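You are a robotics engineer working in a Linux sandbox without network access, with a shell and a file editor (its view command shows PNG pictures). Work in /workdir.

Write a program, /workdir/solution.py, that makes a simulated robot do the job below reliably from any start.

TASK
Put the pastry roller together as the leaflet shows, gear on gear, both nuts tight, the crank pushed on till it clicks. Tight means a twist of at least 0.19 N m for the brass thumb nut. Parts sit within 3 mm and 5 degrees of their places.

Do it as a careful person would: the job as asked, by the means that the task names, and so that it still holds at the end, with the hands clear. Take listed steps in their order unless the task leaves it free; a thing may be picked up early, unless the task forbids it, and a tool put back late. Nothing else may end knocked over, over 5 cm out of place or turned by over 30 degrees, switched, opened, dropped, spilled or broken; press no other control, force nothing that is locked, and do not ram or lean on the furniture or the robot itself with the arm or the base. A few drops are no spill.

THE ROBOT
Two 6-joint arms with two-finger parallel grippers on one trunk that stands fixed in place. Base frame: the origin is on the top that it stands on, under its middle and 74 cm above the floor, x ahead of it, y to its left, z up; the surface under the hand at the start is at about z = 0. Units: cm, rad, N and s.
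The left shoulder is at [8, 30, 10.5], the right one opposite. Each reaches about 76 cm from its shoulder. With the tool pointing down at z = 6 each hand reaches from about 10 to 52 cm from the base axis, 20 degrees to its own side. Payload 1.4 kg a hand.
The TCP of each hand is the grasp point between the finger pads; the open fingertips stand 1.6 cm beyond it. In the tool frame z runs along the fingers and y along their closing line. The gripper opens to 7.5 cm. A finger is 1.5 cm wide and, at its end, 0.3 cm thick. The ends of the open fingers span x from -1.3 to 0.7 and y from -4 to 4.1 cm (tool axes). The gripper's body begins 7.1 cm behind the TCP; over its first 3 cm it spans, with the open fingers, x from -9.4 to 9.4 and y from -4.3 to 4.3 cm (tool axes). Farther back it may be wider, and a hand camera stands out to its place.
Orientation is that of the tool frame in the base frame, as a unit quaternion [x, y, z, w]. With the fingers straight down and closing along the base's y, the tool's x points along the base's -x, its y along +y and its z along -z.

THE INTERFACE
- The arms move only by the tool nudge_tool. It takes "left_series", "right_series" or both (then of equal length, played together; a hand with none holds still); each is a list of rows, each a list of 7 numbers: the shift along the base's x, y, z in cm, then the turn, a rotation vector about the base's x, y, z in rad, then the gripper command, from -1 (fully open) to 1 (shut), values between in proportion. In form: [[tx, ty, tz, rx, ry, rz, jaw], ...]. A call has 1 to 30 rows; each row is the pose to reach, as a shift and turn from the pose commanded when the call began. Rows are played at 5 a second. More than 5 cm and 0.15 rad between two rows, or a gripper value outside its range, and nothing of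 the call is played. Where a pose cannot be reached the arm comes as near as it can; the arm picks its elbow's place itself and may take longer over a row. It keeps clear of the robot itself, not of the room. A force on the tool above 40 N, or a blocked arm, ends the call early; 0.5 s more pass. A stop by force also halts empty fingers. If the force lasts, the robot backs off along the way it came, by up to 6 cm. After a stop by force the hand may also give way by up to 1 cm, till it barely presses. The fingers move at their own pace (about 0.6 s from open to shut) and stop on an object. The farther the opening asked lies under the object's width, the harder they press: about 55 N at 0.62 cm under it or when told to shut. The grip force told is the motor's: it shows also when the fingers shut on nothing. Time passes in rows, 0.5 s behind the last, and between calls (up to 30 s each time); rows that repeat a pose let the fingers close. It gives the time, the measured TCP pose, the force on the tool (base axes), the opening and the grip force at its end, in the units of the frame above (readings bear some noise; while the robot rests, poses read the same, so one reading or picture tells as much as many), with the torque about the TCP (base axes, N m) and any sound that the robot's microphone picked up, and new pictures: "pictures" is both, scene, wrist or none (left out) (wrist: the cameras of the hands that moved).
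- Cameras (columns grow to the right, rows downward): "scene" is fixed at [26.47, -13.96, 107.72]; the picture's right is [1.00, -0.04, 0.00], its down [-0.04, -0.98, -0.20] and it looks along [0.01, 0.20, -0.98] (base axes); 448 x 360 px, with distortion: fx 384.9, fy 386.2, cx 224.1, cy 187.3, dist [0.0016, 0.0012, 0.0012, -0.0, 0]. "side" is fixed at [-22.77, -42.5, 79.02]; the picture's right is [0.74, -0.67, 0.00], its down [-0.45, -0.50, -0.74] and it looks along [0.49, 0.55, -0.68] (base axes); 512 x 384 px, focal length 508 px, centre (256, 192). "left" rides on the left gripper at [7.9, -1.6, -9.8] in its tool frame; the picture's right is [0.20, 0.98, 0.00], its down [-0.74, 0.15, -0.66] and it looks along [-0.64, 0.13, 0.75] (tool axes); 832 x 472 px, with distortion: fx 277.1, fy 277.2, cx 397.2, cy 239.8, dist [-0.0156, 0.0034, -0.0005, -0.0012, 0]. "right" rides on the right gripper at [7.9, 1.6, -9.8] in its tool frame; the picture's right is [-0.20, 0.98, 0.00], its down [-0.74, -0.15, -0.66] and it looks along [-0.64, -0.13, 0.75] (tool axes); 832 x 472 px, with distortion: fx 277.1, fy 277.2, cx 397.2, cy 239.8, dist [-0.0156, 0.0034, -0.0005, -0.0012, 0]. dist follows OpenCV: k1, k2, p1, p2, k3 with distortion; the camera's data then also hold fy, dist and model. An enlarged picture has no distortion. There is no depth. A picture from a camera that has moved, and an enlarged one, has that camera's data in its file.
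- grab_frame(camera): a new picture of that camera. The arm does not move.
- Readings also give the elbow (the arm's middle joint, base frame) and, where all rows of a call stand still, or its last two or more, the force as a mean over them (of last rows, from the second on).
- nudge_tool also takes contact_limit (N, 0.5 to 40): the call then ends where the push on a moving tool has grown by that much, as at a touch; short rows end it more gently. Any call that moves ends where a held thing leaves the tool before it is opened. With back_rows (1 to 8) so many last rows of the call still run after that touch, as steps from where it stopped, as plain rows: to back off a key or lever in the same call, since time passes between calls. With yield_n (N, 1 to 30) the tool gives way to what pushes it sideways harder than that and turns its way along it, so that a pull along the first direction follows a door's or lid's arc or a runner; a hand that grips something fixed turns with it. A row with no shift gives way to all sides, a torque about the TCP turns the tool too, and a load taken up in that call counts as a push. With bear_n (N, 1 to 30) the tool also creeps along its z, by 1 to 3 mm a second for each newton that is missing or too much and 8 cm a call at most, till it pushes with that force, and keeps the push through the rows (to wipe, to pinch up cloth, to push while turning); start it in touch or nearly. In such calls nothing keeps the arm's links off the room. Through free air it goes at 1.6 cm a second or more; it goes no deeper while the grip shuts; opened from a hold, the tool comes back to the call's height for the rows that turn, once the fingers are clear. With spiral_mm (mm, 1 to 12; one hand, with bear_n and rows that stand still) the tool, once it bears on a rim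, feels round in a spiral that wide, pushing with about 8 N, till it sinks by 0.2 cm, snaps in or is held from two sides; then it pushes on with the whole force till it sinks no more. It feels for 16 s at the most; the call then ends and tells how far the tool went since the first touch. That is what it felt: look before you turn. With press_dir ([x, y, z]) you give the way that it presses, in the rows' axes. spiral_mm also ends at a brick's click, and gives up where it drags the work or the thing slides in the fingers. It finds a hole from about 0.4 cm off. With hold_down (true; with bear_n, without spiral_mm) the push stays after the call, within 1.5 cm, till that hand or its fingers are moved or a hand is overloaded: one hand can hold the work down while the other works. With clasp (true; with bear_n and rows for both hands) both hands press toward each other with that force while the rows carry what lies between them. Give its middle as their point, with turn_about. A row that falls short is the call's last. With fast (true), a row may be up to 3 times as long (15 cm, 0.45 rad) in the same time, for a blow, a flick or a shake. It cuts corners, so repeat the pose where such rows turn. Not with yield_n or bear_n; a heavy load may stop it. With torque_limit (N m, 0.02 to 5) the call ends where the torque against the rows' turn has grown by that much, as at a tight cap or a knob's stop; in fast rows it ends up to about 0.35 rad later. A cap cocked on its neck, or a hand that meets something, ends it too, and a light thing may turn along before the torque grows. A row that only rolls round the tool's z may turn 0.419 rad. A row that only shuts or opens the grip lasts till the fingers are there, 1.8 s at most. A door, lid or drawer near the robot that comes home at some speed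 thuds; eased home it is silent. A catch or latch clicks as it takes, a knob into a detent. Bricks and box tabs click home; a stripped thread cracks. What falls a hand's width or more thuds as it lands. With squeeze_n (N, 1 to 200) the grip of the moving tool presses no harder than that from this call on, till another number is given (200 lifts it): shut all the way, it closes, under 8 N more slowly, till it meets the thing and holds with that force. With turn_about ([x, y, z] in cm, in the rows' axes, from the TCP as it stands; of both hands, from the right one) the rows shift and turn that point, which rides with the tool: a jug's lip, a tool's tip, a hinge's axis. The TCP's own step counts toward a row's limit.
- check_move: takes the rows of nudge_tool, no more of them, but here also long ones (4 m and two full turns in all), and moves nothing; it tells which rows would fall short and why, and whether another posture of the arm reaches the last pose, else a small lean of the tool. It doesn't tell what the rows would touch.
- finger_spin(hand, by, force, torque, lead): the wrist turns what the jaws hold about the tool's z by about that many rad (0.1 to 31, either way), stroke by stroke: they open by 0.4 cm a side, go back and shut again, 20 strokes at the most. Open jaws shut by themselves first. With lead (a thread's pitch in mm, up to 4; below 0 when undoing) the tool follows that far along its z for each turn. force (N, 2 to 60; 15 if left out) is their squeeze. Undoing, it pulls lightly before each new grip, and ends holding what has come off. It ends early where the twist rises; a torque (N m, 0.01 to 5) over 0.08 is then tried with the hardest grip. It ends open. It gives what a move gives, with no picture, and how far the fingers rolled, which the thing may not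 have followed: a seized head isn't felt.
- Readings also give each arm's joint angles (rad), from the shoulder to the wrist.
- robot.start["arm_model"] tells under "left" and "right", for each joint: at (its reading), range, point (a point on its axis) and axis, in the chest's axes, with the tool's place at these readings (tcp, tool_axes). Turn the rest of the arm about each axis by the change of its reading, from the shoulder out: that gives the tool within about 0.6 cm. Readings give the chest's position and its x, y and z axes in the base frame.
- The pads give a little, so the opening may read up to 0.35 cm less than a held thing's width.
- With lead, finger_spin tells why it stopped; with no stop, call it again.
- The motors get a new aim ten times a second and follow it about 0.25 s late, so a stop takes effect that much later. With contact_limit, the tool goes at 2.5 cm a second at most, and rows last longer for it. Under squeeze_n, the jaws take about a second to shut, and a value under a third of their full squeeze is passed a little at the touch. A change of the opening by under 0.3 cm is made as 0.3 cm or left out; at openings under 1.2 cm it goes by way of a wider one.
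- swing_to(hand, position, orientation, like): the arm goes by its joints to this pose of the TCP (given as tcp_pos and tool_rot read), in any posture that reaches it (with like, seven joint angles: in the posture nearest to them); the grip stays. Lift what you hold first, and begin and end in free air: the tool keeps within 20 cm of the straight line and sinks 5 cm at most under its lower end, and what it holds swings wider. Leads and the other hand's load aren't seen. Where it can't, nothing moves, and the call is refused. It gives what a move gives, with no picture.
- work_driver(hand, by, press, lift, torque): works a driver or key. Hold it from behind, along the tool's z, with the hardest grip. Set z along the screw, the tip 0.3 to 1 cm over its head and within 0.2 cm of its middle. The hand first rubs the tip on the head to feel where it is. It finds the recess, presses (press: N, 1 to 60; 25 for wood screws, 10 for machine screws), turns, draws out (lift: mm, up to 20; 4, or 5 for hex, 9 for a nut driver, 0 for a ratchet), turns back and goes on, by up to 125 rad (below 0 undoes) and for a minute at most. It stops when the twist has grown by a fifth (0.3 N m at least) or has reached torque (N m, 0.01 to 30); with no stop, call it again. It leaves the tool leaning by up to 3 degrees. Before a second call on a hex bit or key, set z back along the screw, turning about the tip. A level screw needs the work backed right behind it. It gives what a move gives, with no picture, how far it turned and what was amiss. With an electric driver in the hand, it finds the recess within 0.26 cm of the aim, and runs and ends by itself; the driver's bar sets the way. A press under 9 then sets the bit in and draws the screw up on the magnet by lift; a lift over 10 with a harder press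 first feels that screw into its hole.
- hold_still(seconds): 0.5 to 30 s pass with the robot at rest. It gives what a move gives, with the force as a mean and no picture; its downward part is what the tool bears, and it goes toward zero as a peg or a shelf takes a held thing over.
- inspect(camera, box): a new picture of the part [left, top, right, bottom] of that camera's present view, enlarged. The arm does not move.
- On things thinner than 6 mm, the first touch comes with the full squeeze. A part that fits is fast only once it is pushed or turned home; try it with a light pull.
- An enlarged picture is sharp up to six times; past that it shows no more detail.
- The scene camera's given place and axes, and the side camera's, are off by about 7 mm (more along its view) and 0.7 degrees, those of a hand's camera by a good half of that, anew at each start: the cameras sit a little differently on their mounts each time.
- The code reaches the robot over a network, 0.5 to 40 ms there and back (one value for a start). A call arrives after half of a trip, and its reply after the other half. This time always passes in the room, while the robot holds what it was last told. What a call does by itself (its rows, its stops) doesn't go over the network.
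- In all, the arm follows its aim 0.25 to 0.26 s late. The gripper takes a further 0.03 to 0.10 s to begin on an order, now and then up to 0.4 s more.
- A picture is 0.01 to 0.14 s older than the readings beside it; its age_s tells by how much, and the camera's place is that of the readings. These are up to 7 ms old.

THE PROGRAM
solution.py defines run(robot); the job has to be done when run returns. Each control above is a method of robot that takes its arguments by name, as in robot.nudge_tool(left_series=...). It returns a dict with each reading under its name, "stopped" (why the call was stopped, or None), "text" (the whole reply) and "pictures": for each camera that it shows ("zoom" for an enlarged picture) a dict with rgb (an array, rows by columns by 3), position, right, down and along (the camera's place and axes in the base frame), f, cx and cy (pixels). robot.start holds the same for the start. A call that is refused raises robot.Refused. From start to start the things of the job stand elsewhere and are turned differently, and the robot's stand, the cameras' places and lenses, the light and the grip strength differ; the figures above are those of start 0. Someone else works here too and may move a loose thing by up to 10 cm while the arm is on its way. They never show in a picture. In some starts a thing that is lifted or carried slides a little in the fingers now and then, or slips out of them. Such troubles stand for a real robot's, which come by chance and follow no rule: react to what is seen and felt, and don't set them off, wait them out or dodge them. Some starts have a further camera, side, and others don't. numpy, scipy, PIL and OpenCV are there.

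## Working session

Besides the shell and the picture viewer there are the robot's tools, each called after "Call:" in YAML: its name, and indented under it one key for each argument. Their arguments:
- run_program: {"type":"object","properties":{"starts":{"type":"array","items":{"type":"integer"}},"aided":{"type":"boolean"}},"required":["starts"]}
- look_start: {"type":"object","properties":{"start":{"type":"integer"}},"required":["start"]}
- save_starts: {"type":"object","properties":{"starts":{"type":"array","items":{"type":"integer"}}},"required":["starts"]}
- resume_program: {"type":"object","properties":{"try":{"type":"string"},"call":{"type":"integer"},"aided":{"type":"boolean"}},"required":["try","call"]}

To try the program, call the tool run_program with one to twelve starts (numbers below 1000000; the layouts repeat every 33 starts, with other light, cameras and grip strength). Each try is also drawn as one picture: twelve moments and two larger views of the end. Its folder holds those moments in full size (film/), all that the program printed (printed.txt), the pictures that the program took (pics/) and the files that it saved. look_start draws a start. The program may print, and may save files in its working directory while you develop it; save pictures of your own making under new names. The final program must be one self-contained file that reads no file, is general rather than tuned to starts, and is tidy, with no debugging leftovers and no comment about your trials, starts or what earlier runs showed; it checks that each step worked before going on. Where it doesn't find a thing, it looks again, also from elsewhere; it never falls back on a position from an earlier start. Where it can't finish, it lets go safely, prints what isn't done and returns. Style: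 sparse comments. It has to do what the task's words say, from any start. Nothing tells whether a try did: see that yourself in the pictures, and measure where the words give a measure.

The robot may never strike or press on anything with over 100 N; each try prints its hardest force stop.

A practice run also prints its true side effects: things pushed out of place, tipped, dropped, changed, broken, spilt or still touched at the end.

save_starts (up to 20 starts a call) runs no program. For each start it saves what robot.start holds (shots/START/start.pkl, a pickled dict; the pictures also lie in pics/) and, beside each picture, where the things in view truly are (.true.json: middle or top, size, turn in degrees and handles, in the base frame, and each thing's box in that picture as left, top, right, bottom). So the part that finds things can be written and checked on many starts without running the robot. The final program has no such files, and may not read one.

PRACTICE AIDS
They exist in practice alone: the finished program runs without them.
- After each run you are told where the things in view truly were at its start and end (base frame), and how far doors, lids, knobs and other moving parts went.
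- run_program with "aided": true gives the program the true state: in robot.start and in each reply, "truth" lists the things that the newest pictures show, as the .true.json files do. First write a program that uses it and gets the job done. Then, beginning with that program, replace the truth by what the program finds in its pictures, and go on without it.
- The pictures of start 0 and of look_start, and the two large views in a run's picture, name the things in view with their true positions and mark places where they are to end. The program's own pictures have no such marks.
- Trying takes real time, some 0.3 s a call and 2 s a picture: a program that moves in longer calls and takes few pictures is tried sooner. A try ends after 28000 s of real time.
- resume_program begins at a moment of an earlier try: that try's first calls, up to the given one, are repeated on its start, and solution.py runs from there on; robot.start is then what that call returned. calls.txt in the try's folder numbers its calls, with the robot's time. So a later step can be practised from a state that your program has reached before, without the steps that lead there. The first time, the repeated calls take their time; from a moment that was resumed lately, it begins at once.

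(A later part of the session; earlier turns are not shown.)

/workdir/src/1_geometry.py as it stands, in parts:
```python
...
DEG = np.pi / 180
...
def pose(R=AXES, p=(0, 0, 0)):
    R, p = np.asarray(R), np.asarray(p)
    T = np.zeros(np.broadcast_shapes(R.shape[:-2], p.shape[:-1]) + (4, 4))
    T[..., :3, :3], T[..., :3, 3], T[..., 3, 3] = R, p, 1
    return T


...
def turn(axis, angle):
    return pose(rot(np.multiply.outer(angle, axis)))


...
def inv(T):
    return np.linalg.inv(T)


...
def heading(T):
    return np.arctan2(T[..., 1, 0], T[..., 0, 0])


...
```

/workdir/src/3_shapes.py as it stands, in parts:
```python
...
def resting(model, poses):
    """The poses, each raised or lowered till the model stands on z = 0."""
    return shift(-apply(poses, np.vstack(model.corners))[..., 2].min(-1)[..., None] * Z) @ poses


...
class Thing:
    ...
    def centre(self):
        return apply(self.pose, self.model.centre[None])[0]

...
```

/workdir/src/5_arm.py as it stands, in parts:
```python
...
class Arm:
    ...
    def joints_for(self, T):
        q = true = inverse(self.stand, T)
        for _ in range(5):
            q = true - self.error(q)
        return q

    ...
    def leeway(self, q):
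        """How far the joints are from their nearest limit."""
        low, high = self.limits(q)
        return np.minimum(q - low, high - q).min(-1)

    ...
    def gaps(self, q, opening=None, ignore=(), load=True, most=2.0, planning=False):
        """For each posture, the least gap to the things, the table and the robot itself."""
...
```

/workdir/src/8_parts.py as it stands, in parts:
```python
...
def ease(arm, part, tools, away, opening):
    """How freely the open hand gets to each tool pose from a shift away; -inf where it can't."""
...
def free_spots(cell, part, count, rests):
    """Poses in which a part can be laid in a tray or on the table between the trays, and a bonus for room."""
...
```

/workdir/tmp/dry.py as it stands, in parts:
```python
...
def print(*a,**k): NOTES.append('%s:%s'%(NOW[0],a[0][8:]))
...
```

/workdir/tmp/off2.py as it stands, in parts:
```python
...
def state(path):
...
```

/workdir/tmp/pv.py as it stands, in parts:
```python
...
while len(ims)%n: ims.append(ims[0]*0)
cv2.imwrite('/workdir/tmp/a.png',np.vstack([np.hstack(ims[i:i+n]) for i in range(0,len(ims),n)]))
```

Call:
resume_program:
  try: "046_start341"
  call: 170

```text
start 341: the program ran to its end; ended at 892 s after 143 calls; force stops 0; side effects: none; picture: runs/047_start341/film.png
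truly, at the start (base frame, cm): dough roller frame middle [34.9, 9.3, 7.8], turned -59.0 degrees; brass bearing middle [23.3, 43.1, 1.3], turned -91.0 degrees; brass bearing middle [30.1, 42.9, 1.3], turned -91.0 degrees; spacer block middle [23.1, 36.7, 2.3], turned -91.0 degrees; spacer block middle [29.9, 36.5, 2.3], turned -91.0 degrees; pressure block middle [23.0, 30.3, 1.1], turned -91.0 degrees; pressure block middle [29.8, 30.1, 1.1], turned -91.0 degrees; long-axle roller middle [29.4, -20.6, 2.3], turned -177.0 degrees; short-axle roller middle [22.4, -20.0, 2.3], turned -174.0 degrees; feed table middle [42.1, -14.3, 4.2], turned 101.0 degrees; cheek cap middle [40.8, 42.8, 1.0], turned -91.0 degrees; cheek cap middle [40.7, 37.0, 1.0], turned -91.0 degrees; crank middle [39.7, -27.3, 1.5], turned 5.0 degrees; brass thumb nut middle [37.0, 30.3, 1.2], turned -91.0 degrees; brass thumb nut middle [43.5, 30.2, 1.2], turned -91.0 degrees; grey tray middle [33.6, 36.4, 0.6], turned -91.0 degrees
truly, at the end (base frame, cm): dough roller frame middle [26.3, 7.1, 7.8], turned 28.0 degrees; brass bearing middle [32.9, 12.9, 7.1], turned -152.0 degrees; brass bearing middle [17.9, 4.9, 7.1], turned -152.0 degrees; spacer block middle [23.1, 36.7, 2.3], turned -91.0 degrees; spacer block middle [27.6, 38.6, 2.3], turned -86.0 degrees; pressure block middle [23.0, 30.3, 1.1], turned -91.0 degrees; pressure block middle [29.8, 30.1, 1.1], turned -91.0 degrees; long-axle roller middle [29.4, -20.6, 2.3], turned -175.0 degrees; short-axle roller middle [22.4, -20.0, 2.3], turned -175.0 degrees; feed table middle [28.2, 3.5, 5.3], turned 28.0 degrees; cheek cap middle [40.8, 42.8, 1.0], turned -91.0 degrees; cheek cap middle [40.7, 37.0, 1.0], turned -91.0 degrees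; crank middle [39.7, -27.3, 1.5], turned 5.0 degrees; brass thumb nut middle [37.9, 30.0, 1.2], turned -99.0 degrees; brass thumb nut middle [43.5, 30.2, 1.2], turned -91.0 degrees; yellow t-shirt middle [21.2, -50.0, 2.2], its own corners (two of the hem, then the upper outer ends) [[16.1, -52.3, 0.3], [21.6, -49.4, 0.2], [24.4, -56.2, 0.1], [16.8, -38.5, 0.2]], the middle of its top edge [25.7, -46.5, 0.2], 22% lying open
```

```bash
cd /workdir && cut -c1-260 runs/047_start341/log.txt | head -80
```

```text
[176 468s 426] rezero left [-0.01 -0.02 -0.  ] [ 2.31  0.75 -0.64  0.39 -2.03 -1.9 ]
[178 473s 432] see_frame [np.float64(0.5)] [0.   0.16 0.03 0.08 0.16 0.05]
[180 481s 438] rezero left [ 0.02 -0.05 -0.13] [ 2.16 -1.06 -2.94 -0.84 -1.16  0.85]
[181 484s 440] rezero right [ 0.29 -0.24 -0.08] [-6.73 -2.93 -5.13 15.16  3.9  -3.77]
[186 496s 451] confirm pressure block 0.53 0.83 [-0.17 -0.06 -0.09 -0.    0.   -0.02]
[186 496s 452] confirm pressure block 0.48 0.89 [-0.18  0.01 -0.18 -0.    0.   -0.01]
[186 496s 453] confirm spacer 0.05 0.1 [-0.15  0.37  0.01  0.    0.    0.13]
[186 496s 454] confirm spacer 0.52 0.78 [-0.17 -0.04 -0.21 -0.    0.   -0.02]
[186 496s 455] confirm nut 0.47 0.8 [ 0.65 -0.84 -0.15  0.    0.   -0.  ]
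[186 496s 457] found bearing [(array([35.49, 30.61,  1.55]), array([-0., -0.,  1.]), 0.87), (array([35.65, 30.52,  1.49]), array([ 0., -0.,  1.]), 0.83), (array([35.06, 31.25,  2.14]), array([ 0.,  1., -0.]), 0.82), (array([34.98, 30.73,  2.09]), array([ 0.,  
[191 518s 477] found bearing [(array([35.62, 30.24,  2.07]), array([ 0.1,  1. , -0.1]), 0.8), (array([36.08, 30.59,  1.71]), array([-1. , -0.1,  0.1]), 0.77), (array([35.52, 30.28,  1.84]), array([-0.1,  1. ,  0. ]), 0.76), (array([35.63, 30.68,  1.17]), array
[191 518s 481] found bearing [(array([35.61, 30.7 ,  1.79]), array([-0.8,  0. , -0.6]), 1.08), (array([36.12, 30.63,  1.7 ]), array([-1. , -0.1,  0.3]), 1.02), (array([35.62, 30.71,  1.83]), array([ 0.8, -0. , -0.6]), 1.02), (array([36.18, 30.5 ,  1.92]), arra
[195 535s 495] confirm pressure block 0.67 0.84 [ 0.15 -0.01  0.02 -0.   -0.    0.01]
[195 535s 496] confirm pressure block 0.65 0.84 [ 0.18 -0.06  0.11 -0.   -0.01  0.01]
[195 535s 497] confirm spacer 0.58 0.88 [ 0.15 -0.06  0.13  0.    0.    0.02]
[195 535s 498] confirm bearing 0.53 0.81 [-0.07 -0.13 -0.02 -0.   -0.   -0.01]
[195 535s 499] confirm bearing 0.49 0.75 [-0.16  0.05 -0.08 -0.01 -0.   -0.01]
[195 535s 501] found spacer [(array([27.71, 38.71,  2.28]), array([0., 0., 1.]), 1.4), (array([27.71, 38.71,  2.28]), array([0., 0., 1.]), 1.4), (array([27.72, 38.71,  2.28]), array([-0., -0., -1.]), 1.31), (array([27.54, 38.74,  1.93]), array([0., 1., 0.]), 0
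[200 557s 521] found spacer [(array([27.68, 38.58,  2.24]), array([-0.,  0.,  1.]), 1.16), (array([27.71, 38.65,  2.22]), array([ 0., -0.,  1.]), 1.08), (array([27.61, 38.55,  2.26]), array([-0., -0., -1.]), 1.05), (array([27.73, 38.86,  2.03]), array([-0. ,  
[200 557s 522] RIGHT bearing 0 [-0.77  0.   -0.63] [0.79 0.   0.62] 3.4 [-0.02  0.01 -1.  ]
[202 562s 527] confirm bearing 0.63 0.73 [ 0.04 -0.17 -0.17 -0.   -0.01 -0.  ]
[203 567s 530]     learn [0.09 0.06 0.28] [-5.74  9.94  0.47 -0.51  6.99 -4.02] [0. 0. 0. 0. 0. 0.]
[204 571s 533]     learn [0.02 0.02 0.01] [ 0.8   2.52 -2.75  3.62 -3.71  4.76] [-4.59  7.96  0.38 -0.41  5.59 -3.21]
[205 572s 535] gripped 3.33 [0.   0.02 0.01]
[206 572s 535] see_held 0.15 0.58 [-0.02 -0.02  0.    0.26  0.73 -0.19] 124
[209 586s 555]     learn [-0.17  0.21  0.11] [ -2.51  13.34 -18.9    7.27   6.95   2.7 ] [0. 0. 0. 0. 0. 0.]
[210 586s 555] see_held 0.1 0.6 [ 0.   -0.    0.   -0.12 -0.41  0.08] 129
[211 590s 562] laid [0.12 0.01 0.21]
[220 615s 583] confirm long roller 0.41 0.89 [-0.18 -0.27 -0.13 -0.    0.   -0.03]
[220 615s 591] found bearing [(array([ 36.91, -13.45,   1.64]), array([-1.,  0.,  0.]), 1.23), (array([ 36.91, -13.45,   1.64]), array([-1.,  0.,  0.]), 1.23), (array([ 36.91, -13.46,   1.64]), array([-1., -0., -0.]), 1.0), (array([ 36.87, -13.54,   1.87]), ar
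[226 645s 616] found bearing [(array([ 36.97, -13.66,   1.79]), array([-1.,  0.,  0.]), 1.39), (array([ 36.97, -13.66,   1.79]), array([-1.,  0.,  0.]), 1.39), (array([ 36.97, -13.66,   1.79]), array([-1., -0., -0.]), 1.07), (array([ 36.65, -13.82,   1.94]), a
[226 645s 617] RIGHT bearing 0 [-1.  0.  0.] [ 0.79  0.   -0.62] 3.4 [ 0.19 -0.58 -0.79]
[230 662s 630] confirm bearing 0.66 0.73 [0.06 0.3  0.14 0.   0.01 0.  ]
[231 667s 634]     learn [0.06 0.01 0.52] [ -2.65  15.6  -12.29  11.67   2.71   7.32] [0. 0. 0. 0. 0. 0.]
[232 670s 636]     learn [0.08 0.12 0.19] [-3.31  5.12 -1.97 -1.79  3.47 -4.82] [-2.12 12.48 -9.83  9.34  2.17  5.86]
[233 673s 638]     learn [-0.05  0.1   0.02] [-0.32  4.38 -6.27  1.51 -0.27 -0.31] [ -3.77  15.04 -10.82   8.44   3.9    3.45]
[234 675s 640] gripped 3.33 [-0.03  0.11  0.01]
[235 675s 641] see_held 0.15 0.61 [-0.04 -0.03 -0.   -1.6   0.11 -0.08] 124
[238 688s 659]     learn [-0.03  0.22 -0.17] [  1.27  11.2  -17.34   4.83 -17.98   6.52] [0. 0. 0. 0. 0. 0.]
[239 688s 660] see_held 0.1 0.78 [-0.01  0.05  0.01  1.43  0.27 -0.11] 194
[240 693s 666] laid [0.02 0.02 0.19]
[248 714s 689] found bearing [(array([ 39.05, -12.1 ,   1.56]), array([0., 0., 1.]), 1.18), (array([ 39.05, -12.1 ,   1.56]), array([0., 0., 1.]), 1.17), (array([ 39.04, -12.1 ,   1.57]), array([-0., -0.,  1.]), 1.17), (array([ 39.04, -12.1 ,   1.57]), array([
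[253 735s 708] found bearing [(array([ 39.17, -12.24,   1.33]), array([-0., -0.,  1.]), 1.44), (array([ 39.17, -12.24,   1.33]), array([-0., -0.,  1.]), 1.44), (array([ 39.17, -12.24,   1.33]), array([-0., -0., -1.]), 1.36), (array([ 39.17, -12.24,   1.33]), a
[253 735s 708] FETCH bearing right [0.   0.97 2.04] [-0.   -0.34 -0.94] [  0.   0. 180.] False
[255 742s 714] confirm bearing 0.71 0.52 [-0.   -0.09 -0.08  0.    0.    0.  ]
[256 746s 717]     learn [-0.03 -0.09  0.26] [-0.73  8.08 -0.51 -5.58  5.39 -2.85] [0. 0. 0. 0. 0. 0.]
[257 750s 720]     learn [0.04 0.07 0.14] [-0.84  3.91  0.02  0.8  -0.22 -3.18] [-0.58  6.46 -0.41 -4.46  4.31 -2.28]
[258 751s 721] gripped 2.6 [0.03 0.09 0.15]
[259 751s 722] see_held 0.15 0.75 [ 0.04  0.08  0.03  0.04 -0.32 -0.18] 134
[260 753s 724] lowest [-0.16  0.1   0.36  0.62  0.87  0.87  0.87  0.87  0.87  0.87] 0.5008659172821432
[262 764s 736]     learn [-0.01 -0.26  0.12] [ 3.12  7.95 -5.6  -2.72 -0.25 -6.29] [0. 0. 0. 0. 0. 0.]
[264 764s 737] see_held 0.09666666666666666 0.74 [ 0.    0.08  0.05  0.05  0.11 -0.37] 159
[264 764s 738] see_frame [np.float64(0.5)] [-0.11  0.02  0.01  0.23 -0.1   0.07]
[264 764s 738] lowest [-0.23  0.03  0.29  0.55  0.81  0.87  0.87  0.87  0.87  0.87] 0.5061181790492311
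[265 769s 743]     learn [ 0.05  0.1  -0.21] [ 0.2  -8.01  2.19  1.37 -0.25 -0.08] [ 2.5   6.36 -4.48 -2.18 -0.2  -5.03]
[266 769s 743] see_held 0.043333333333333335 0.76 [-0.01  0.01  0.01  0.09  0.15 -0.28] 158
[266 769s 743] see_frame [np.float64(0.56)] [-0.02 -0.09  0.01 -0.19  0.06 -0.1 ]
[267 772s 747]     learn [ 0.09 -0.1  -0.18] [ 2.15 -3.37 -1.98 -1.93  1.55  2.76] [ 2.66 -0.04 -2.72 -1.08 -0.39 -5.09]
[268 776s 751]     learn [-0.15 -0.02 -0.13] [-3.73 -4.65  1.55 -4.14  0.39 -1.53] [ 4.38 -2.74 -4.3  -2.62  0.85 -2.88]
[269 779s 754]     learn [0.08 0.05 0.15] [0.5  2.15 2.58 0.83 2.02 0.97] [ 2.51 -5.07 -3.53 -4.7   1.04 -3.65]
[269 779s 754] before [0.1  0.01 7.45]
[270 781s 756] after [-0.01 -0.01  6.21] [1.9, 4.1, 1.7]
[270 781s 756] lowest [-0.24  0.02  0.28  0.54  0.8   0.87  0.87  0.87  0.87  0.87] 0.49961822779297593
[270 781s 756] seated 0.5555555555555556
[271 783s 759] after [-0.05  0.01  3.33] [0.8, 3.5, 0.9]
[272 785s 761] after [-0.03  0.04  0.44] [0.3, 0.4, 0.3]
[275 789s 764] gauge bearing 0.67 [-0.07 -0.02  0.03  0.54  0.83 -0.22] [ 0.02 -0.17  0.14]
[275 789s 766] FETCH bearing left [0.   0.8  2.08] [-0.   -0.17 -0.98] [0. 0. 0.] (array([37.43, -1.23]), np.float64(38.395151825436955))
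[279 802s 776] confirm bearing 0.68 0.72 [-0.13  0.02 -0.07  0.    0.    0.01]
[280 807s 780]     learn [-0.12  0.05  0.17] [-9.73  8.05  1.   -7.32  7.25 -6.05] [0. 0. 0. 0. 0. 0.]
[281 810s 782]     learn [-0.03 -0.08  0.04] [ 1.12  4.46 -2.28 -0.65  0.44  4.41] [-7.79  6.44  0.8  -5.86  5.8  -4.84]
[282 812s 784] gripped 2.63 [-0.03 -0.05  0.04]
[283 812s 785] see_held 0.15 0.69 [-0.02  0.09  0.05  0.56  0.33  0.29] 126
[286 823s 798]     learn [-0.03  0.1   0.27] [ -2.12  14.56 -13.85   7.26   1.31   3.08] [0. 0. 0. 0. 0. 0.]
[287 823s 799] see_held 0.1 0.67 [-0.01  0.12 -0.12  1.88 -0.03 -0.14] 148
[288 828s 805] laid [0.06 0.01 0.22]
[290 831s 808] FETCH bearing right [0.   0.13 1.97] [ 0.    0.5  -0.87] [0. 0. 0.] False
[293 842s 816] confirm bearing 0.57 0.72 [-0.08  0.04 -0.05  0.    0.    0.01]
[294 846s 820]     learn [ 0.11 -0.09  0.42] [  2.15   5.86   9.28 -13.83   3.47  -1.34] [0. 0. 0. 0. 0. 0.]
[295 850s 822]     learn [-0.02 -0.04 -0.07] [  0.02   5.16 -10.34   9.48   2.05  -4.21] [  1.72   4.69   7.43 -11.06   2.78  -1.07]
```

View /workdir/runs/047_start341/film.png

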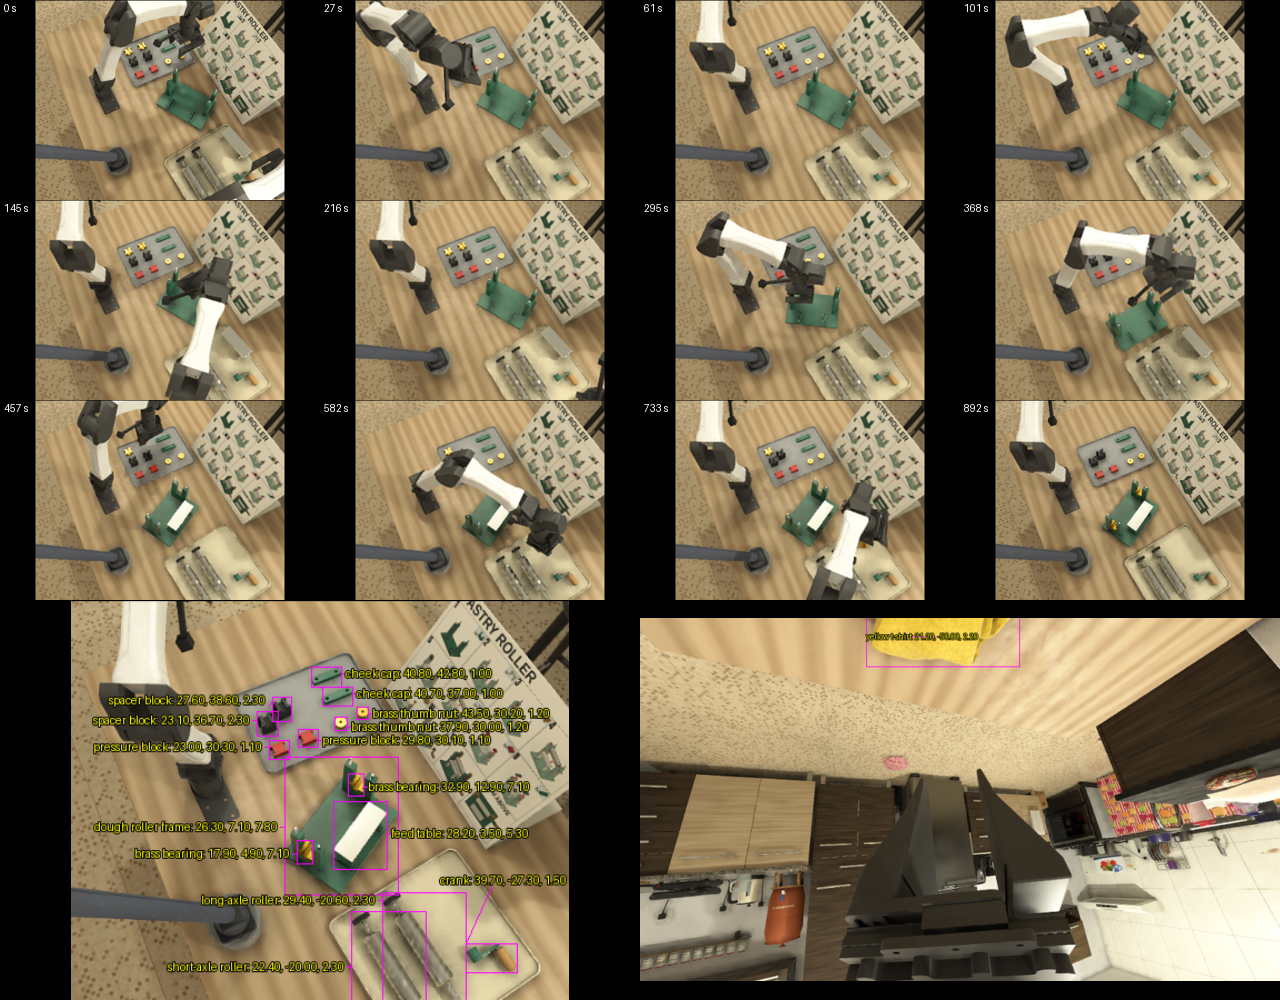

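```bash
cd /workdir && cp -r src tmp/src_bak14 && cat tmp/dry.py; (OMP_NUM_THREADS=1 timeout 280 python tmp/dry.py "[694]" 1.2 0.15 v > tmp/d694.txt 2>&1 &) ; OMP_NUM_THREADS=1 timeout 280 python tmp/dry.py "[680]" 1.2 0.15 v > tmp/d680.txt 2>&1; sleep 20; grep -v learn tmp/d694.txt | tail -40 | cut -c1-200; echo ------; grep -v learn tmp/d680.txt | tail -40 | cut -c1-200
```

```text
exec(open('/workdir/tmp/off2.py').read()); exec(open('/workdir/tmp/lay2.py').read())
import inspect as _ins
say=lambda *a:0
NOTES=[]; _p=print
def print(*a,**k): NOTES.append('%s:%s'%(NOW[0],a[0][8:]))
NOW=['']; WIDTH=[None]
def play(self,path,extra=0,lead=True,settle=False,**o):
    path=np.atleast_2d(path); who=[f.function for f in _ins.stack(0)[1:4]]
    if 'travel' not in who and 'jaws' not in who and norm(path-self.q).max()>.01:
        body=self.body(path,self.width); other=self.cell.other(self)
        g=clearance(body,[(TRUNK,np.eye(4)),(FAR_SIDE,np.eye(4))]+other.body(other.q),2,floor=False).min()
        h=clearance(body[1:6],self.cell.things([self.cell.frame] if 'pull' in who else []),1).min()
        if g<.7 or h<-.1: NOTES.append('%s:close %s %.1f %.1f'%(NOW[0],who[:2],g,h))
    self.q=self.goal=self.aim=path[-1].copy(); self.opening=max(self.width,WIDTH[0]-.1) if WIDTH[0] else self.width
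    self.reading=dict(wrist_torque=[0,0,.5],force=0,finger_force=0); self.cell.sounds='snap'
    return dict(stopped=None)
Arm.play=play; Arm.look=lambda *a,**k:None
Cell.confirm=Cell.see_frame=Fitting.see=Fitting.caught=see_held=lambda *a,**k:True
Fitting.gauge=lambda s:0.0
def make_out(self,part,pictures,region):
    part.lost=False; self.view(around(part.points,1),2,11+2*part.model.radius**.9)
Cell.make_out=make_out
_seize=seize
def seize(arm,part,grip,width): WIDTH[0]=width; return _seize(arm,part,grip,width)
_walk=walk_frame
def walk_frame(cell,arm,route):
    grip=inv(cell.frame.pose)@arm.tool; G=route[-1][1]
    for _ in range(50):
        e=np.random.normal(size=3)*[1,1,4*DEG]*NOISE; T=flat(*(G[:2,3]+e[:2]),heading(G)+e[2],FEET)
        if clearance([(FRAME,T[None])],cell.things([cell.frame]),2,False)[0]>.1: break
    cell.place_frame(T); arm.q=arm.goal=arm.nearest(T@grip)
NOISE=float(sys.argv[2]); SLIP=float(sys.argv[3])
_enter=Fitting.enter
def enter(self):
    _enter(self)
    if np.random.random()<SLIP: self.arm.line(self.tool(self.seat.depth+.8)); raise Failed('x')
Fitting.enter=enter
_pick=pick
def pick(cell,arm,part,grip,width):
    if np.random.random()<SLIP:
        for _ in range(200):
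            d=np.random.normal(size=3)*[5,5,.4]; c0=part.centre*[1,1,0]; T=flat(*(c0[:2]+d[:2]),d[2])@shift(-c0)@part.pose
            P=apply(T,part.model.points); fl=cell.floor(P)
            if 2<norm(d[:2])<10 and np.ptp(fl)==0 and fl[0]<1:
                T[2,3]+=fl[0]-P[:,2].min()
                if clearance([(part.model,shift(0,0,.3)@T[None])],cell.things([part]),1,False)[0]>.2: part.pose=T; part.lost=True; raise Failed('moved')
    _pick(cell,arm,part,grip,width)
_way=Arm.way_to
def way_to(self,q):
    w=_way(self,q); e=''
    if w is None:
        if len(sys.argv)>4:
            ends=np.array([self.goal,q]); op=max(self.opening,self.width); body=self.body(ends,op); o=self.cell.other(self)
            _p('  ',NOW[0],e,[f.function for f in _ins.stack(0)[2:5]],self.side,'gaps',self.gaps(ends,op),'tools',self.pose_at(ends)[:,:3,3].ravel().round(1),'q',ends.ravel().round(2),
               'trunk',clearance(body[:3],[(TRUNK,np.eye(4))],9,floor=False),'things',[clearance([b],self.cell.things(),3).min().round(1).item() for b in body])
    return w
Arm.way_to=way_to
for seed in eval(sys.argv[1]):
    np.random.seed(seed); t0=time.time(); NOTES.clear()
    c=state(laststate('026_start0')[0]); fill(c,seed%33); c.join(c.parts[0],None)
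    c.pegs=[(PEGS,p.pose) for p in c.parts if 'roller' in p.kind.name]
    for a in c.arms: a.held=None; a.used=[]; a.calibrate(randerr(a)); a.q=a.goal=a.parked.copy()
    res='ok'
    try:
        NOW[0]='F'; WIDTH[0]=6.8; persist(c,lambda:move_frame(c),4,recover)
        for i,seat in enumerate(SEATS): NOW[0]=i; mount(c,seat)
        for a in c.arms: a.park()
    except Failed as e:
        res='FAIL'
        th = lambda t: {**{k: v for k, v in t.__dict__.items() if k not in ('kind', 'model')}, 'kind': t.kind.name}
        keep = 'errors goal aim lead trim width grip hold_width white given_mount used lens base'.split()
        pickle.dump(dict(frame=th(c.frame), trays=[th(t) for t in c.trays], parts=[th(t) for t in c.parts], calls=0, pegs=[T for _, T in c.pegs],
              arms=[{**{k: getattr(a, k) for k in keep}, 'q': a.q, 'opening': a.opening, 'held': a.held and c.parts.index(a.held)} for a in c.arms]),open('/workdir/tmp/dry_%d.pkl'%seed,'wb'))
    notes=[n for n in NOTES if not n.endswith((':x.',':moved.'))]
    _p(seed,res,c.frame.pose[:2,3].round(),round(heading(c.frame.pose)/DEG),'%ds'%(time.time()-t0),'; '.join('%s x%d'%(k,len(list(g))) for k,g in itertools.groupby(notes))[:400],flush=True)
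694 FAIL [22.  2.] 18 16s 6:there is no place to lay the short roller. x9
------
680 FAIL [ 22. -17.] -40 35s 0:close ['line', 'pick'] 0.5 1.0 x1; 3:no hand can bring the long roller to its place. x9
```

```bash
cd /workdir && cat > tmp/t46.py <<'EOF'
exec(open('/workdir/tmp/off2.py').read())
say=lambda *a:0
import matplotlib; matplotlib.use('Agg')
EOF
python -c "import matplotlib" ; cat > tmp/t46.py <<'EOF'
exec(open('/workdir/tmp/off2.py').read())
say=lambda *a:0
ims=[]
for seed in (694,680,455):
    c=state('/workdir/tmp/dry_%d.pkl'%seed)
    im=np.full((420,900,3),255,np.uint8); P=lambda p:np.c_[450-7*p[:,1],400-7*p[:,0]].astype(np.int32)
    for t in c.trays+[c.frame]+c.parts:
        held=any(a.held is t for a in c.arms)
        cv2.polylines(im,[cv2.convexHull(P(t.points))],True,(0,0,255) if held else (0,0,0),1)
        if t in c.parts and t.seat is None: cv2.putText(im,t.kind.name[:6],tuple(P(t.centre[None])[0].tolist()),0,.35,(255,0,0))
    for a in c.arms: cv2.circle(im,tuple(P(a.stand[None,:3,3])[0].tolist()),20,(0,128,0),2)
    cv2.circle(im,(450,400),20,(0,128,0),2); cv2.putText(im,str(seed),(10,20),0,.6,(0,0,0))
    ims.append(im)
    if seed==694:
        a=[a for a in c.arms if a.held][0]; p=a.held
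        for caution in (1,.5,.25):
            c.caution=caution
            spots,b=free_spots(c,p,500,p.kind.rests)
            print(a.side,len(spots),np.isfinite(ease(a,p,spots@inv(a.grip),4*Z,a.hold_width+c.spare)).sum())
cv2.imwrite('/workdir/tmp/a.png',np.vstack(ims))
EOF
python tmp/t46.py
```

```text
right 182 0
right 182 1
right 182 2Traceback (most recent call last):
  File "<string>", line 1, in <module>
    import matplotlib
ModuleNotFoundError: No module named 'matplotlib'
```

View /workdir/tmp/a.png

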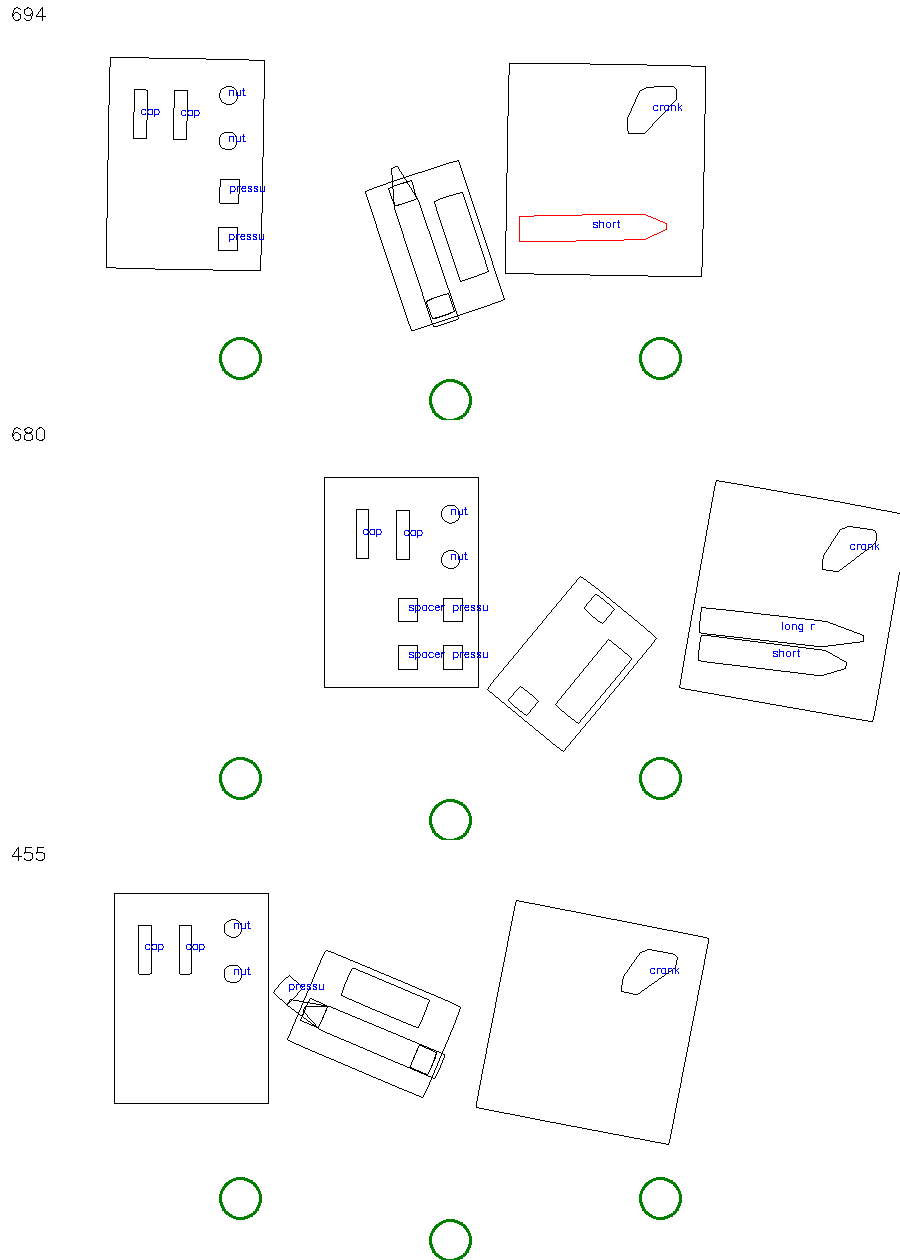

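```bash
cd /workdir && cat > tmp/t47.py <<'EOF'
exec(open('/workdir/tmp/off2.py').read())
say=lambda *a:0
c=state('/workdir/tmp/dry_694.pkl')
a=[a for a in c.arms if a.held][0]; p=a.held
print(inv(a.grip).round(2), a.hold_width)
for rests in (p.kind.rests,[resting(p.model, turn(Y, np.pi) @ pose(a.grip[:3, :3]))]):
    spots,b=free_spots(c,p,500,rests)
    tools=spots@inv(a.grip)
    q=a.joints_for(tools)
    slack=np.c_[a.leeway(q), q[..., 2] + 1.05, 1.25 - np.abs(q[..., 4])]
    g=a.gaps(q,a.hold_width+c.spare,[p],False,.7,True)
    print(np.c_[spots[:,:3,3],[heading(s)/DEG for s in spots],slack,g][:25].round(2))
EOF
python tmp/t47.py; sed -n 1,310p src/5_arm.py
```

```text
[[-1.  -0.  -0.  -0. ]
 [-0.   1.  -0.  -0. ]
 [ 0.  -0.  -1.   0.6]
 [ 0.   0.   0.   1. ]] 3.5
[[  35.25    9.92    1.85  111.69   -1.78   -1.88    1.2    -3.32]
 [  24.88   17.89    1.85   -1.77   -1.78   -1.88    1.21   -2.43]
 [  43.21    4.43    1.85  -87.22   -0.11    0.23    1.2     0.7 ]
 [  38.78    6.11    1.85   83.65   -1.77   -1.88    1.2    -3.54]
 [  20.09   15.02    1.85 -160.53   -0.14    0.61    1.21    0.7 ]
 [  38.34   12.87    1.85  103.83   -1.76   -1.88    1.2    -3.73]
 [  40.85    8.69    1.85  123.95   -1.77   -1.88    1.2    -2.73]
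 [  30.22   16.38    1.85  -13.53   -1.77   -1.88    1.21   -2.24]
 [  44.09    8.1     1.85  -88.76   -1.78   -1.88    1.2    -4.93]
 [  41.98    5.78    1.85  -49.04   -0.17   -0.26    1.2     0.7 ]
 [  34.9    13.59    1.85  -62.66   -0.11   -0.14    1.21   -0.85]
 [  14.46   26.79    1.85  100.83   -1.75   -1.89    1.21   -3.43]
 [  22.91   14.15    1.85 -157.17   -0.26    0.63    1.21    0.7 ]
 [  22.63   14.25    1.85 -169.98   -0.02    0.56    1.21    0.7 ]
 [  14.33   37.03    1.85   92.93   -1.72   -1.89    1.21   -3.11]
 [  25.4    20.93    1.85    4.82   -1.76   -1.88    1.21   -2.82]
 [  35.98   10.42    1.85  -64.91    0.05    0.18    1.21   -1.1 ]
 [  21.98   20.84    1.85  -23.3    -1.78   -1.89    1.21   -2.8 ]
 [  40.33    9.38    1.85  -92.31   -0.32    0.11    1.2     0.7 ]
 [  40.07    5.12    1.85  121.27   -0.1    -0.12    1.21   -0.52]
 [  33.01   16.8     1.85   11.44   -1.75   -1.88    1.21   -3.53]
 [  21.79   21.79    1.85  -35.8    -1.78   -1.89    1.21   -3.41]
 [  39.41    6.7     1.85  -59.1     0.04    0.16    1.2     0.7 ]
 [  25.89   18.98    1.85    2.53   -1.77   -1.88    1.21   -2.72]
 [  38.58    5.57    1.85  -95.27   -0.33    0.53    1.2     0.7 ]]
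[[  35.25    9.92    1.85  111.69   -1.78   -1.88    1.2    -3.32]
 [  24.88   17.89    1.85   -1.77   -1.78   -1.88    1.21   -2.43]
 [  43.21    4.43    1.85  -87.22   -0.11    0.23    1.2     0.7 ]
 [  38.78    6.11    1.85   83.65   -1.77   -1.88    1.2    -3.54]
 [  20.09   15.02    1.85 -160.53   -0.14    0.61    1.21    0.7 ]
 [  38.34   12.87    1.85  103.83   -1.76   -1.88    1.2    -3.73]
 [  40.85    8.69    1.85  123.95   -1.77   -1.88    1.2    -2.73]
 [  30.22   16.38    1.85  -13.53   -1.77   -1.88    1.21   -2.24]
 [  44.09    8.1     1.85  -88.76   -1.78   -1.88    1.2    -4.93]
 [  41.98    5.78    1.85  -49.04   -0.17   -0.26    1.2     0.7 ]
 [  34.9    13.59    1.85  -62.66   -0.11   -0.14    1.21   -0.85]
 [  14.46   26.79    1.85  100.83   -1.75   -1.89    1.21   -3.43]
 [  22.91   14.15    1.85 -157.17   -0.26    0.63    1.21    0.7 ]
 [  22.63   14.25    1.85 -169.98   -0.02    0.56    1.21    0.7 ]
 [  14.33   37.03    1.85   92.93   -1.72   -1.89    1.21   -3.11]
 [  25.4    20.93    1.85    4.82   -1.76   -1.88    1.21   -2.82]
 [  35.98   10.42    1.85  -64.91    0.05    0.18    1.21   -1.1 ]
 [  21.98   20.84    1.85  -23.3    -1.78   -1.89    1.21   -2.8 ]
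 [  40.33    9.38    1.85  -92.31   -0.32    0.11    1.2     0.7 ]
 [  40.07    5.12    1.85  121.27   -0.1    -0.12    1.21   -0.52]
 [  33.01   16.8     1.85   11.44   -1.75   -1.88    1.21   -3.53]
 [  21.79   21.79    1.85  -35.8    -1.78   -1.89    1.21   -3.41]
 [  39.41    6.7     1.85  -59.1     0.04    0.16    1.2     0.7 ]
 [  25.89   18.98    1.85    2.53   -1.77   -1.88    1.21   -2.72]
 [  38.58    5.57    1.85  -95.27   -0.33    0.53    1.2     0.7 ]]


# -------------------------------------------------------------------- arms

TREMBLE = np.linspace(FRICTION_LAG + [0.007, 0, 0, 0.002, 0.006, 0.006], 0.5 * FRICTION_LAG, 12)
TREMBLE *= np.cos(np.arange(12) * np.pi / 2)[:, None]


@functools.cache
def viewing_postures():
    """Random postures in which the arm's weight holds shoulder and wrist to one side of their backlash."""
    bounds = [-1.4, -1, -1, 0.3, -1.1, -1.95], [1.4, 0.8, 1, 1.45, 1.1, 1.95]
    postures = np.random.default_rng(0).uniform(*bounds, (90000, 6))
    torques = np.vstack([gravity_torque(chain(np.eye(4), q)) for q in batches(postures, 5000)])
    return postures[(torques[:, 1] > 80) & (torques[:, 3] > 0)]


class Arm:
    """One arm. Joint angles are as the motors read them; poses are true ones, by the calibration."""

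    def __init__(self, cell, side):
        self.cell, self.side = cell, side
        self.sign = 1 if side == 'left' else -1
        start = cell.robot.start
        self.base = shift(np.array(start['chest position']).round(1) * [1, 1, 0] + [6, 30 * self.sign, 0])
        self.take(start)
        view = Picture(start['pictures'][side])
        self.lens = view.f, view.c, view.size
        self.given_mount = inv(forward(self.base, self.q)) @ view.camera
        self.white = np.median(view.rgb[-70:, 330:470].reshape(-1, 3), 0)
        self.housing = camera_model(self.given_mount)
        self.sightings, self.finger_sighting = [], None
        self.calibrate(ERROR_MEANS)
        self.postures = viewing_postures()
        self.eyes = np.vstack([forward(self.base, q) @ self.given_mount for q in batches(self.postures, 5000)])
        self.used, self.barred = [], []
        self.goal, self.aim = self.q.copy(), self.q.copy()
        self.parked = np.array([self.sign, -0.3, -0.05, 1.35, 0, 0])
        self.lead, self.trim = np.zeros(6), np.zeros(6)
        self.width, self.held, self.grip, self.hold_width = min(self.opening, 7.5), None, None, 0.0

    def calibrate(self, errors):
        self.errors, self.offset, self.bias = errors, errors[:6], errors[6:9]
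        self.stand, self.mount = self.base @ pose(rot(errors[9:12])), self.given_mount @ untwist(errors[12:])

    def take(self, reply):
        self.reading = {key[len(self.side) + 1:]: value for key, value in reply.items() if key.startswith(self.side)}
        self.q = inverse(self.base, pose(Rotation.from_quat(self.reading['tool_rot']).as_matrix(),
                                         self.reading['tcp_pos']))
        self.opening = self.reading['opening']

    def error(self, q):
        """How far the true joint angles lie from those read. The bias of the tool's position takes 0.15 rad at most."""
        links = chain(self.base, q)
        bias = np.linalg.inv(jacobian(links, links[..., 6, :3, 3]) + 1e-6 * np.eye(6))[..., :3] @ self.bias
        bias /= np.maximum(1, np.abs(bias).max(-1, keepdims=True) / 0.15)
        return self.offset + bias + FLEX * gravity_torque(links)

    def links(self, q):
        return chain(self.stand, q + self.error(q))

    def pose_at(self, q):
        return self.links(q)[..., 6, :, :]

    def joints_for(self, T):
        q = true = inverse(self.stand, T)
        for _ in range(5):
            q = true - self.error(q)
        return q

    def limits(self, q):
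        error = self.error(q)
        return LOW - np.minimum(error + 0.035, 0), HIGH - np.maximum(error - 0.035, 0)

    def leeway(self, q):
        """How far the joints are from their nearest limit."""
        low, high = self.limits(q)
        return np.minimum(q - low, high - q).min(-1)

    def nearest(self, T):
        """Joint angles that reach the position of T, leaning the tool as far as the limits demand."""
        for _ in range(8):
            wanted = self.joints_for(T)
            low, high = self.limits(wanted)
            q = np.clip(wanted, low + 0.04, high - 0.04)
            if np.all(q == wanted):
                break
            T = pose(self.pose_at(q)[..., :3, :3], T[..., :3, 3])
        return q

    @property
    def tool(self):
        return self.pose_at(self.q)

    @property
    def camera(self):
        return self.tool @ self.mount

    def hand(self, tools, opening=None):
        opening = self.opening if opening is None else opening
        return [(fingers_model(round(opening * 10) / 10), tools), (PALM, tools), (self.housing, tools)]

    def body(self, q, opening=None, load=True):
        links = self.links(q)
        tools = links[..., 6, :, :]
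        parts = self.hand(tools, opening) + [(ARM_LINKS[i], links[..., i, :, :]) for i in (1, 2, 3)]
        return parts + ([(self.held.model, tools @ self.grip)] if self.held and load else [])

    def gaps(self, q, opening=None, ignore=(), load=True, most=2.0, planning=False):
        """For each posture, the least gap to the things, the table and the robot itself."""
        body, other = self.body(q, opening, load), self.cell.other(self)
        rest = other.body(other.parked if planning else other.q) + [(ARM_LINKS[0], other.stand)]
        folded = [(model, inv(body[3][1]) @ tools) for model, tools in body[:3]]
        own, spare = [(ARM_LINKS[0], self.stand), (TRUNK, np.eye(4))], 1.5 * self.cell.caution
        return np.minimum.reduce([
            clearance(body, self.cell.things(ignore), most),
            clearance(body[1:3], [], most + 0.7) - 0.7,
            clearance(body, rest, most + 3, floor=False) - 3,
            clearance(body[:3], own, most + 2, floor=False) - 0.5 - spare,
            clearance(folded, [(ARM_LINKS[1], np.eye(4))], most + 1.5, floor=False) - spare])

    # Moving

    def yielding(self, q, point, force, torque=(0, 0, 0)):
        """How far the aims must lie beyond the joints to exert a force at a point, and a torque."""
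        J = jacobian(self.links(q), point)
        return np.einsum('...wj,...w->...j', J, np.concatenate(np.broadcast_arrays(force, torque), -1)) / STIFFNESS

    def play(self, path, extra=0.0, lead=True, settle=False, **options):
        """Plays joint angles as rows, aiming ahead for friction and weight. Returns the last reply.

        With settle it ends in a dying tremble, which centres the joints in their friction and backlash."""
        path, aims = np.atleast_2d(path), []
        for q in path:
            self.lead = np.clip(self.lead + 3 * (q - self.goal), -FRICTION_LAG, FRICTION_LAG) * lead
            self.goal = q
            aims.append(q + self.lead + self.trim)
        if settle:
            path, aims = np.vstack([path, self.goal + 0 * TREMBLE]), np.vstack([aims, self.goal + self.trim + TREMBLE])
            self.lead = np.zeros(6)
        aims = aims + np.zeros_like(path) + extra
        if self.held:
            centres = apply(self.pose_at(path) @ self.grip, self.held.model.centre[None])[:, 0]
            aims += self.yielding(path, centres, self.held.kind.weight * Z)
        aims = np.clip(aims, LOW + 0.02, HIGH - 0.02)
        steps = np.diff(forward(self.base, np.vstack([self.aim, aims])), axis=0)
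        sizes = np.maximum(norm(steps[:, :3, 3]) / 4.5, norm(steps[:, :3, :3].reshape(-1, 9)) / 0.18)
        parts = (sizes / (3 if options.get('fast') else 1)).astype(int) + 1
        aims = np.vstack([np.linspace(a, b, n + 1)[1:] for a, b, n in zip(np.vstack([self.aim, aims]), aims, parts)])
        while len(aims):
            now, poses = forward(self.base, self.aim), forward(self.base, aims[:30])
            turns = rotvec(poses[:, :3, :3] @ now[:3, :3].T)
            n = np.argmax(np.r_[norm(turns), 9] > 2.8)
            rows = np.c_[poses[:, :3, 3] - now[:3, 3], turns, np.full(len(poses), 1 - self.width / 3.75)][:n]
            reply = self.cell.call('nudge_tool', **{self.side + '_series': rows.tolist()}, **options)
            short = re.search(r'out of reach.*?row (\d+)', reply['text'])
            self.aim, aims = aims[int(short[1] if short else n) - 1], aims[n:]
            if reply['stopped']:
                self.goal, self.aim, self.lead = self.q.copy(), self.q.copy(), np.zeros(6)
            elif short:
                reply['stopped'], self.goal = 'out of reach', self.q.copy()
            if self.held and self.opening < self.hold_width - 0.6:
                self.held.lost = True
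                raise Failed(f'the {self.release().kind.name} slipped from the fingers')
            if reply['stopped']:
                break
        return reply

    def release(self):
        part, self.held = self.held, None
        part.pose = self.tool @ self.grip
        return part

    def rezero(self):
        """Comes to rest in free air, and puts what it misses there down to a drift of the commanded pose."""
        self.trim = np.zeros(6)
        self.play(self.goal, settle=True)
        say("rezero", self.side, self.miss(), (self.goal - self.q) * 1000)
        self.aim, self.goal = self.aim + self.q - self.goal, self.q.copy()

    def paced(self, corners, step):
        """Rows along joint-space corners, about step cm apart, starting and ending gently."""
        fine = np.vstack([np.linspace(a, b, 12)[:-1] for a, b in zip(corners, corners[1:])] + [corners[-1]])
        moves = np.diff(forward(self.base, fine), axis=0)
        lengths = np.maximum(norm(moves[:, :3, 3]), 24 * norm(moves[:, :3, :3].reshape(-1, 9)))
        way = np.r_[0, np.cumsum(np.maximum(lengths, 25 * np.abs(np.diff(fine, axis=0)).max(1)) + 1e-6)]
        n = int(way[-1] / step + 1.9)
        pace = np.minimum(np.minimum(np.arange(1, n + 1), np.arange(n, 0, -1)), 2.5)
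        return np.array([np.interp(np.cumsum(pace) / pace.sum() * way[-1], way, joint) for joint in fine.T]).T

    def line(self, T, step=1.0, **options):
        """Moves the tool straight to a pose."""
        corners = self.nearest(between(self.pose_at(self.goal), T, np.linspace(0, 1, 7)[1:]))
        return self.play(np.vstack([self.paced(np.vstack([self.goal, corners]), step), corners[-1]]), **options)

    def raised(self, q, height):
        T = self.pose_at(q)
        T[..., 2, 3] = np.maximum(T[..., 2, 3], height)
        return self.nearest(T)

    def way_to(self, q):
        """The corners of a way to joint angles that keeps clear of everything, or None."""
        ends, opening = np.array([self.goal, q]), max(self.opening, self.width)
        tools, room = self.pose_at(ends), self.gaps(ends, opening)
        if room[1] < -0.1:
            return None

        def allowed(postures):
            places = self.pose_at(postures)[:, :3, 3]
            away = norm(places[:, None] - tools[:, :3, 3])
            high = places[:, 2] >= np.minimum((tools[:, 2, 3] - 1 + 0.3 * away).min(1), 11)
            needed = np.minimum((room - 0.15 + widening * away).min(1), 1.8)
            return high & (self.gaps(postures, opening) >= needed)

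        random, above = np.random.default_rng(len(self.barred)), self.raised(np.repeat(ends, 3, 0), [12, 21, 29] * 2)
        for count, lowest, widening in ((14, 27, 0.2), (40, 12, 0.1), (120, 12, 0.03)):
            others = ends[0] + random.uniform(-0.2, 1.2, (count, 1)) * (ends[1] - ends[0])
            others = self.raised(others + random.normal(0, 0.3, (count, 6)), random.uniform(lowest, 28, count))
            near = self.nearest(shift(random.normal(6 * Z, 4, (count // 5, 1, 3))) @ tools).reshape(-1, 6)
            nodes = np.vstack([above, others, near])
            nodes = np.vstack([ends, nodes[allowed(nodes)]])
            way = shortest_way(nodes, lambda i, j: allowed(self.paced(nodes[[i, j]], 1.5)).all())
            if way is not None:
                return way
        return None

    def shuns(self, q):
        """Whether postures lie near two or more that the arm could not get to."""
        offsets = (q[:, None] - np.reshape(self.barred, (-1, 6))) * [1, 1, 1, 0.5, 0.5, 0.2]
        return np.sum(norm(offsets) < 0.25, 1) > 1

    def travel(self, q, settle=False):
        way, reason = self.way_to(q), 'there is no free way'
        if way is not None:
            reply = self.play(np.vstack([self.paced(way, 2.6 if self.held else 3.6), q]), settle=settle)
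            if norm((self.tool - self.pose_at(q))[:3, 3]) <= 2:
                return
            reason = reply['stopped'] or 'it is held back'
        self.barred.append(q)
        raise Failed(f'the {self.side} arm did not get through: {reason}')

    def reach(self, T, tolerance=0.05):
        """Comes to rest at a pose close by, trimming the aim by what it misses."""
        for gain in (0.8, 0.5, 0.4):
            self.line(T, settle=True)
            self.learn(gain)
            if norm(self.miss() * [1, 1, 0.5]) < tolerance:
                break

    def learn(self, gain):
        say('    learn', self.miss(), (self.goal - self.q) * 1000, self.trim * 1000)
        self.trim = np.clip(self.trim + gain * (self.goal - self.q), -0.04, 0.04)

    def miss(self):
        """From where the fingertips should be to where they are."""
        return np.subtract(*apply(self.pose_at(np.array([self.q, self.goal])), 1.6 * Z[None])[:, 0])

    def park(self):
        if norm(self.parked - self.goal) > 0.1:
            self.travel(self.parked)

    def jaws(self, width, **options):
        self.width = float(np.clip(width, 0, 7.5))
        return self.play([self.goal] * 3, **options)

    # Seeing

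    def look(self, points=None, margin=0.0):
        """A picture of the hand's camera; with points, enlarged on them with a margin in cm."""
        if points is None:
            data = self.cell.call('grab_frame', camera=self.side)['pictures'][self.side]
        else:
            f, c, size = self.lens
            local = apply(inv(self.camera), np.atleast_2d(points))
            depth = np.maximum(local[:, 2:], 3)
            low = (f * (local[:, :2] - margin) / depth + c).min(0).clip(0, size - 40)
            high = (f * (local[:, :2] + margin) / depth + c).max(0).clip(low + 30, size)
            box = [int(edge) for edge in (*low, *high)]
            data = self.cell.call('inspect', camera=self.side, box=box)['pictures']['zoom']
        picture = Picture(data, self.camera, self.hand(self.tool)[:2], self.white)
        picture.arm, picture.q = self, self.q
        return picture

    def update(self, picture):
        """Places one of its pictures anew, by the present calibration."""
        tool = self.pose_at(picture.q)
        picture.camera, picture.hand = tool @ self.mount, [(model, tool) for model, _ in picture.hand]

    def face(self, points, near, far, variety=0.0):
        """Goes where the camera, near to far away, sees points well; variety favours postures not used before."""
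        rays = points.mean(0) - self.eyes[:, :3, 3]
        aimed = np.sum(self.eyes[:, :3, 2] * unit(rays), 1) > 0.8
        picks = np.flatnonzero(aimed & (norm(rays) > near) & (norm(rays) < far) & (unit(rays)[:, 2] < -0.45))
        q, cameras = self.postures[picks], self.eyes[picks]
        local = apply(inv(cameras), points)
        u, v = np.moveaxis(local[..., :2] / np.maximum(local[..., 2:], 0.1), -1, 0)
        beside_fingers = np.abs(u) > 0.25 + 0.7 * v + self.width / 12 * (v > -0.25)
        free = (np.abs(u) < 1.2) & (v > -0.7) & (v < 0.4) & (beside_fingers | (v < -0.25))
        sight = np.mean(free * (cameras[:, None, 2, 3] - points[:, 2]) * near / norm(local) ** 2, 1) * free.mean(1)
        novelty = norm(q[:, None] - self.postures[self.used])
        novelty += norm(cameras[:, None, :3, 3] - self.eyes[self.used, :3, 3]) / 12
        score = sight + variety * novelty.min(1, initial=4) * (sight > 0.2) - 0.02 * norm(q - self.goal)
        score -= 0.3 * (variety > 0) * (norm(cameras[:, :3, 3] - self.camera[:3, 3]) < 13)
        order = np.argsort(self.shuns(q) - score)[:400]
        if len(order):
            order = order[(self.leeway(q[order]) > 0.03) & (self.gaps(q[order], most=2.5) >= 2.5)]
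        if not len(order):
            raise Failed(f'no view for the {self.side} camera')
        self.used.append(picks[order[0]])
        self.travel(q[order[0]], settle=True)
```

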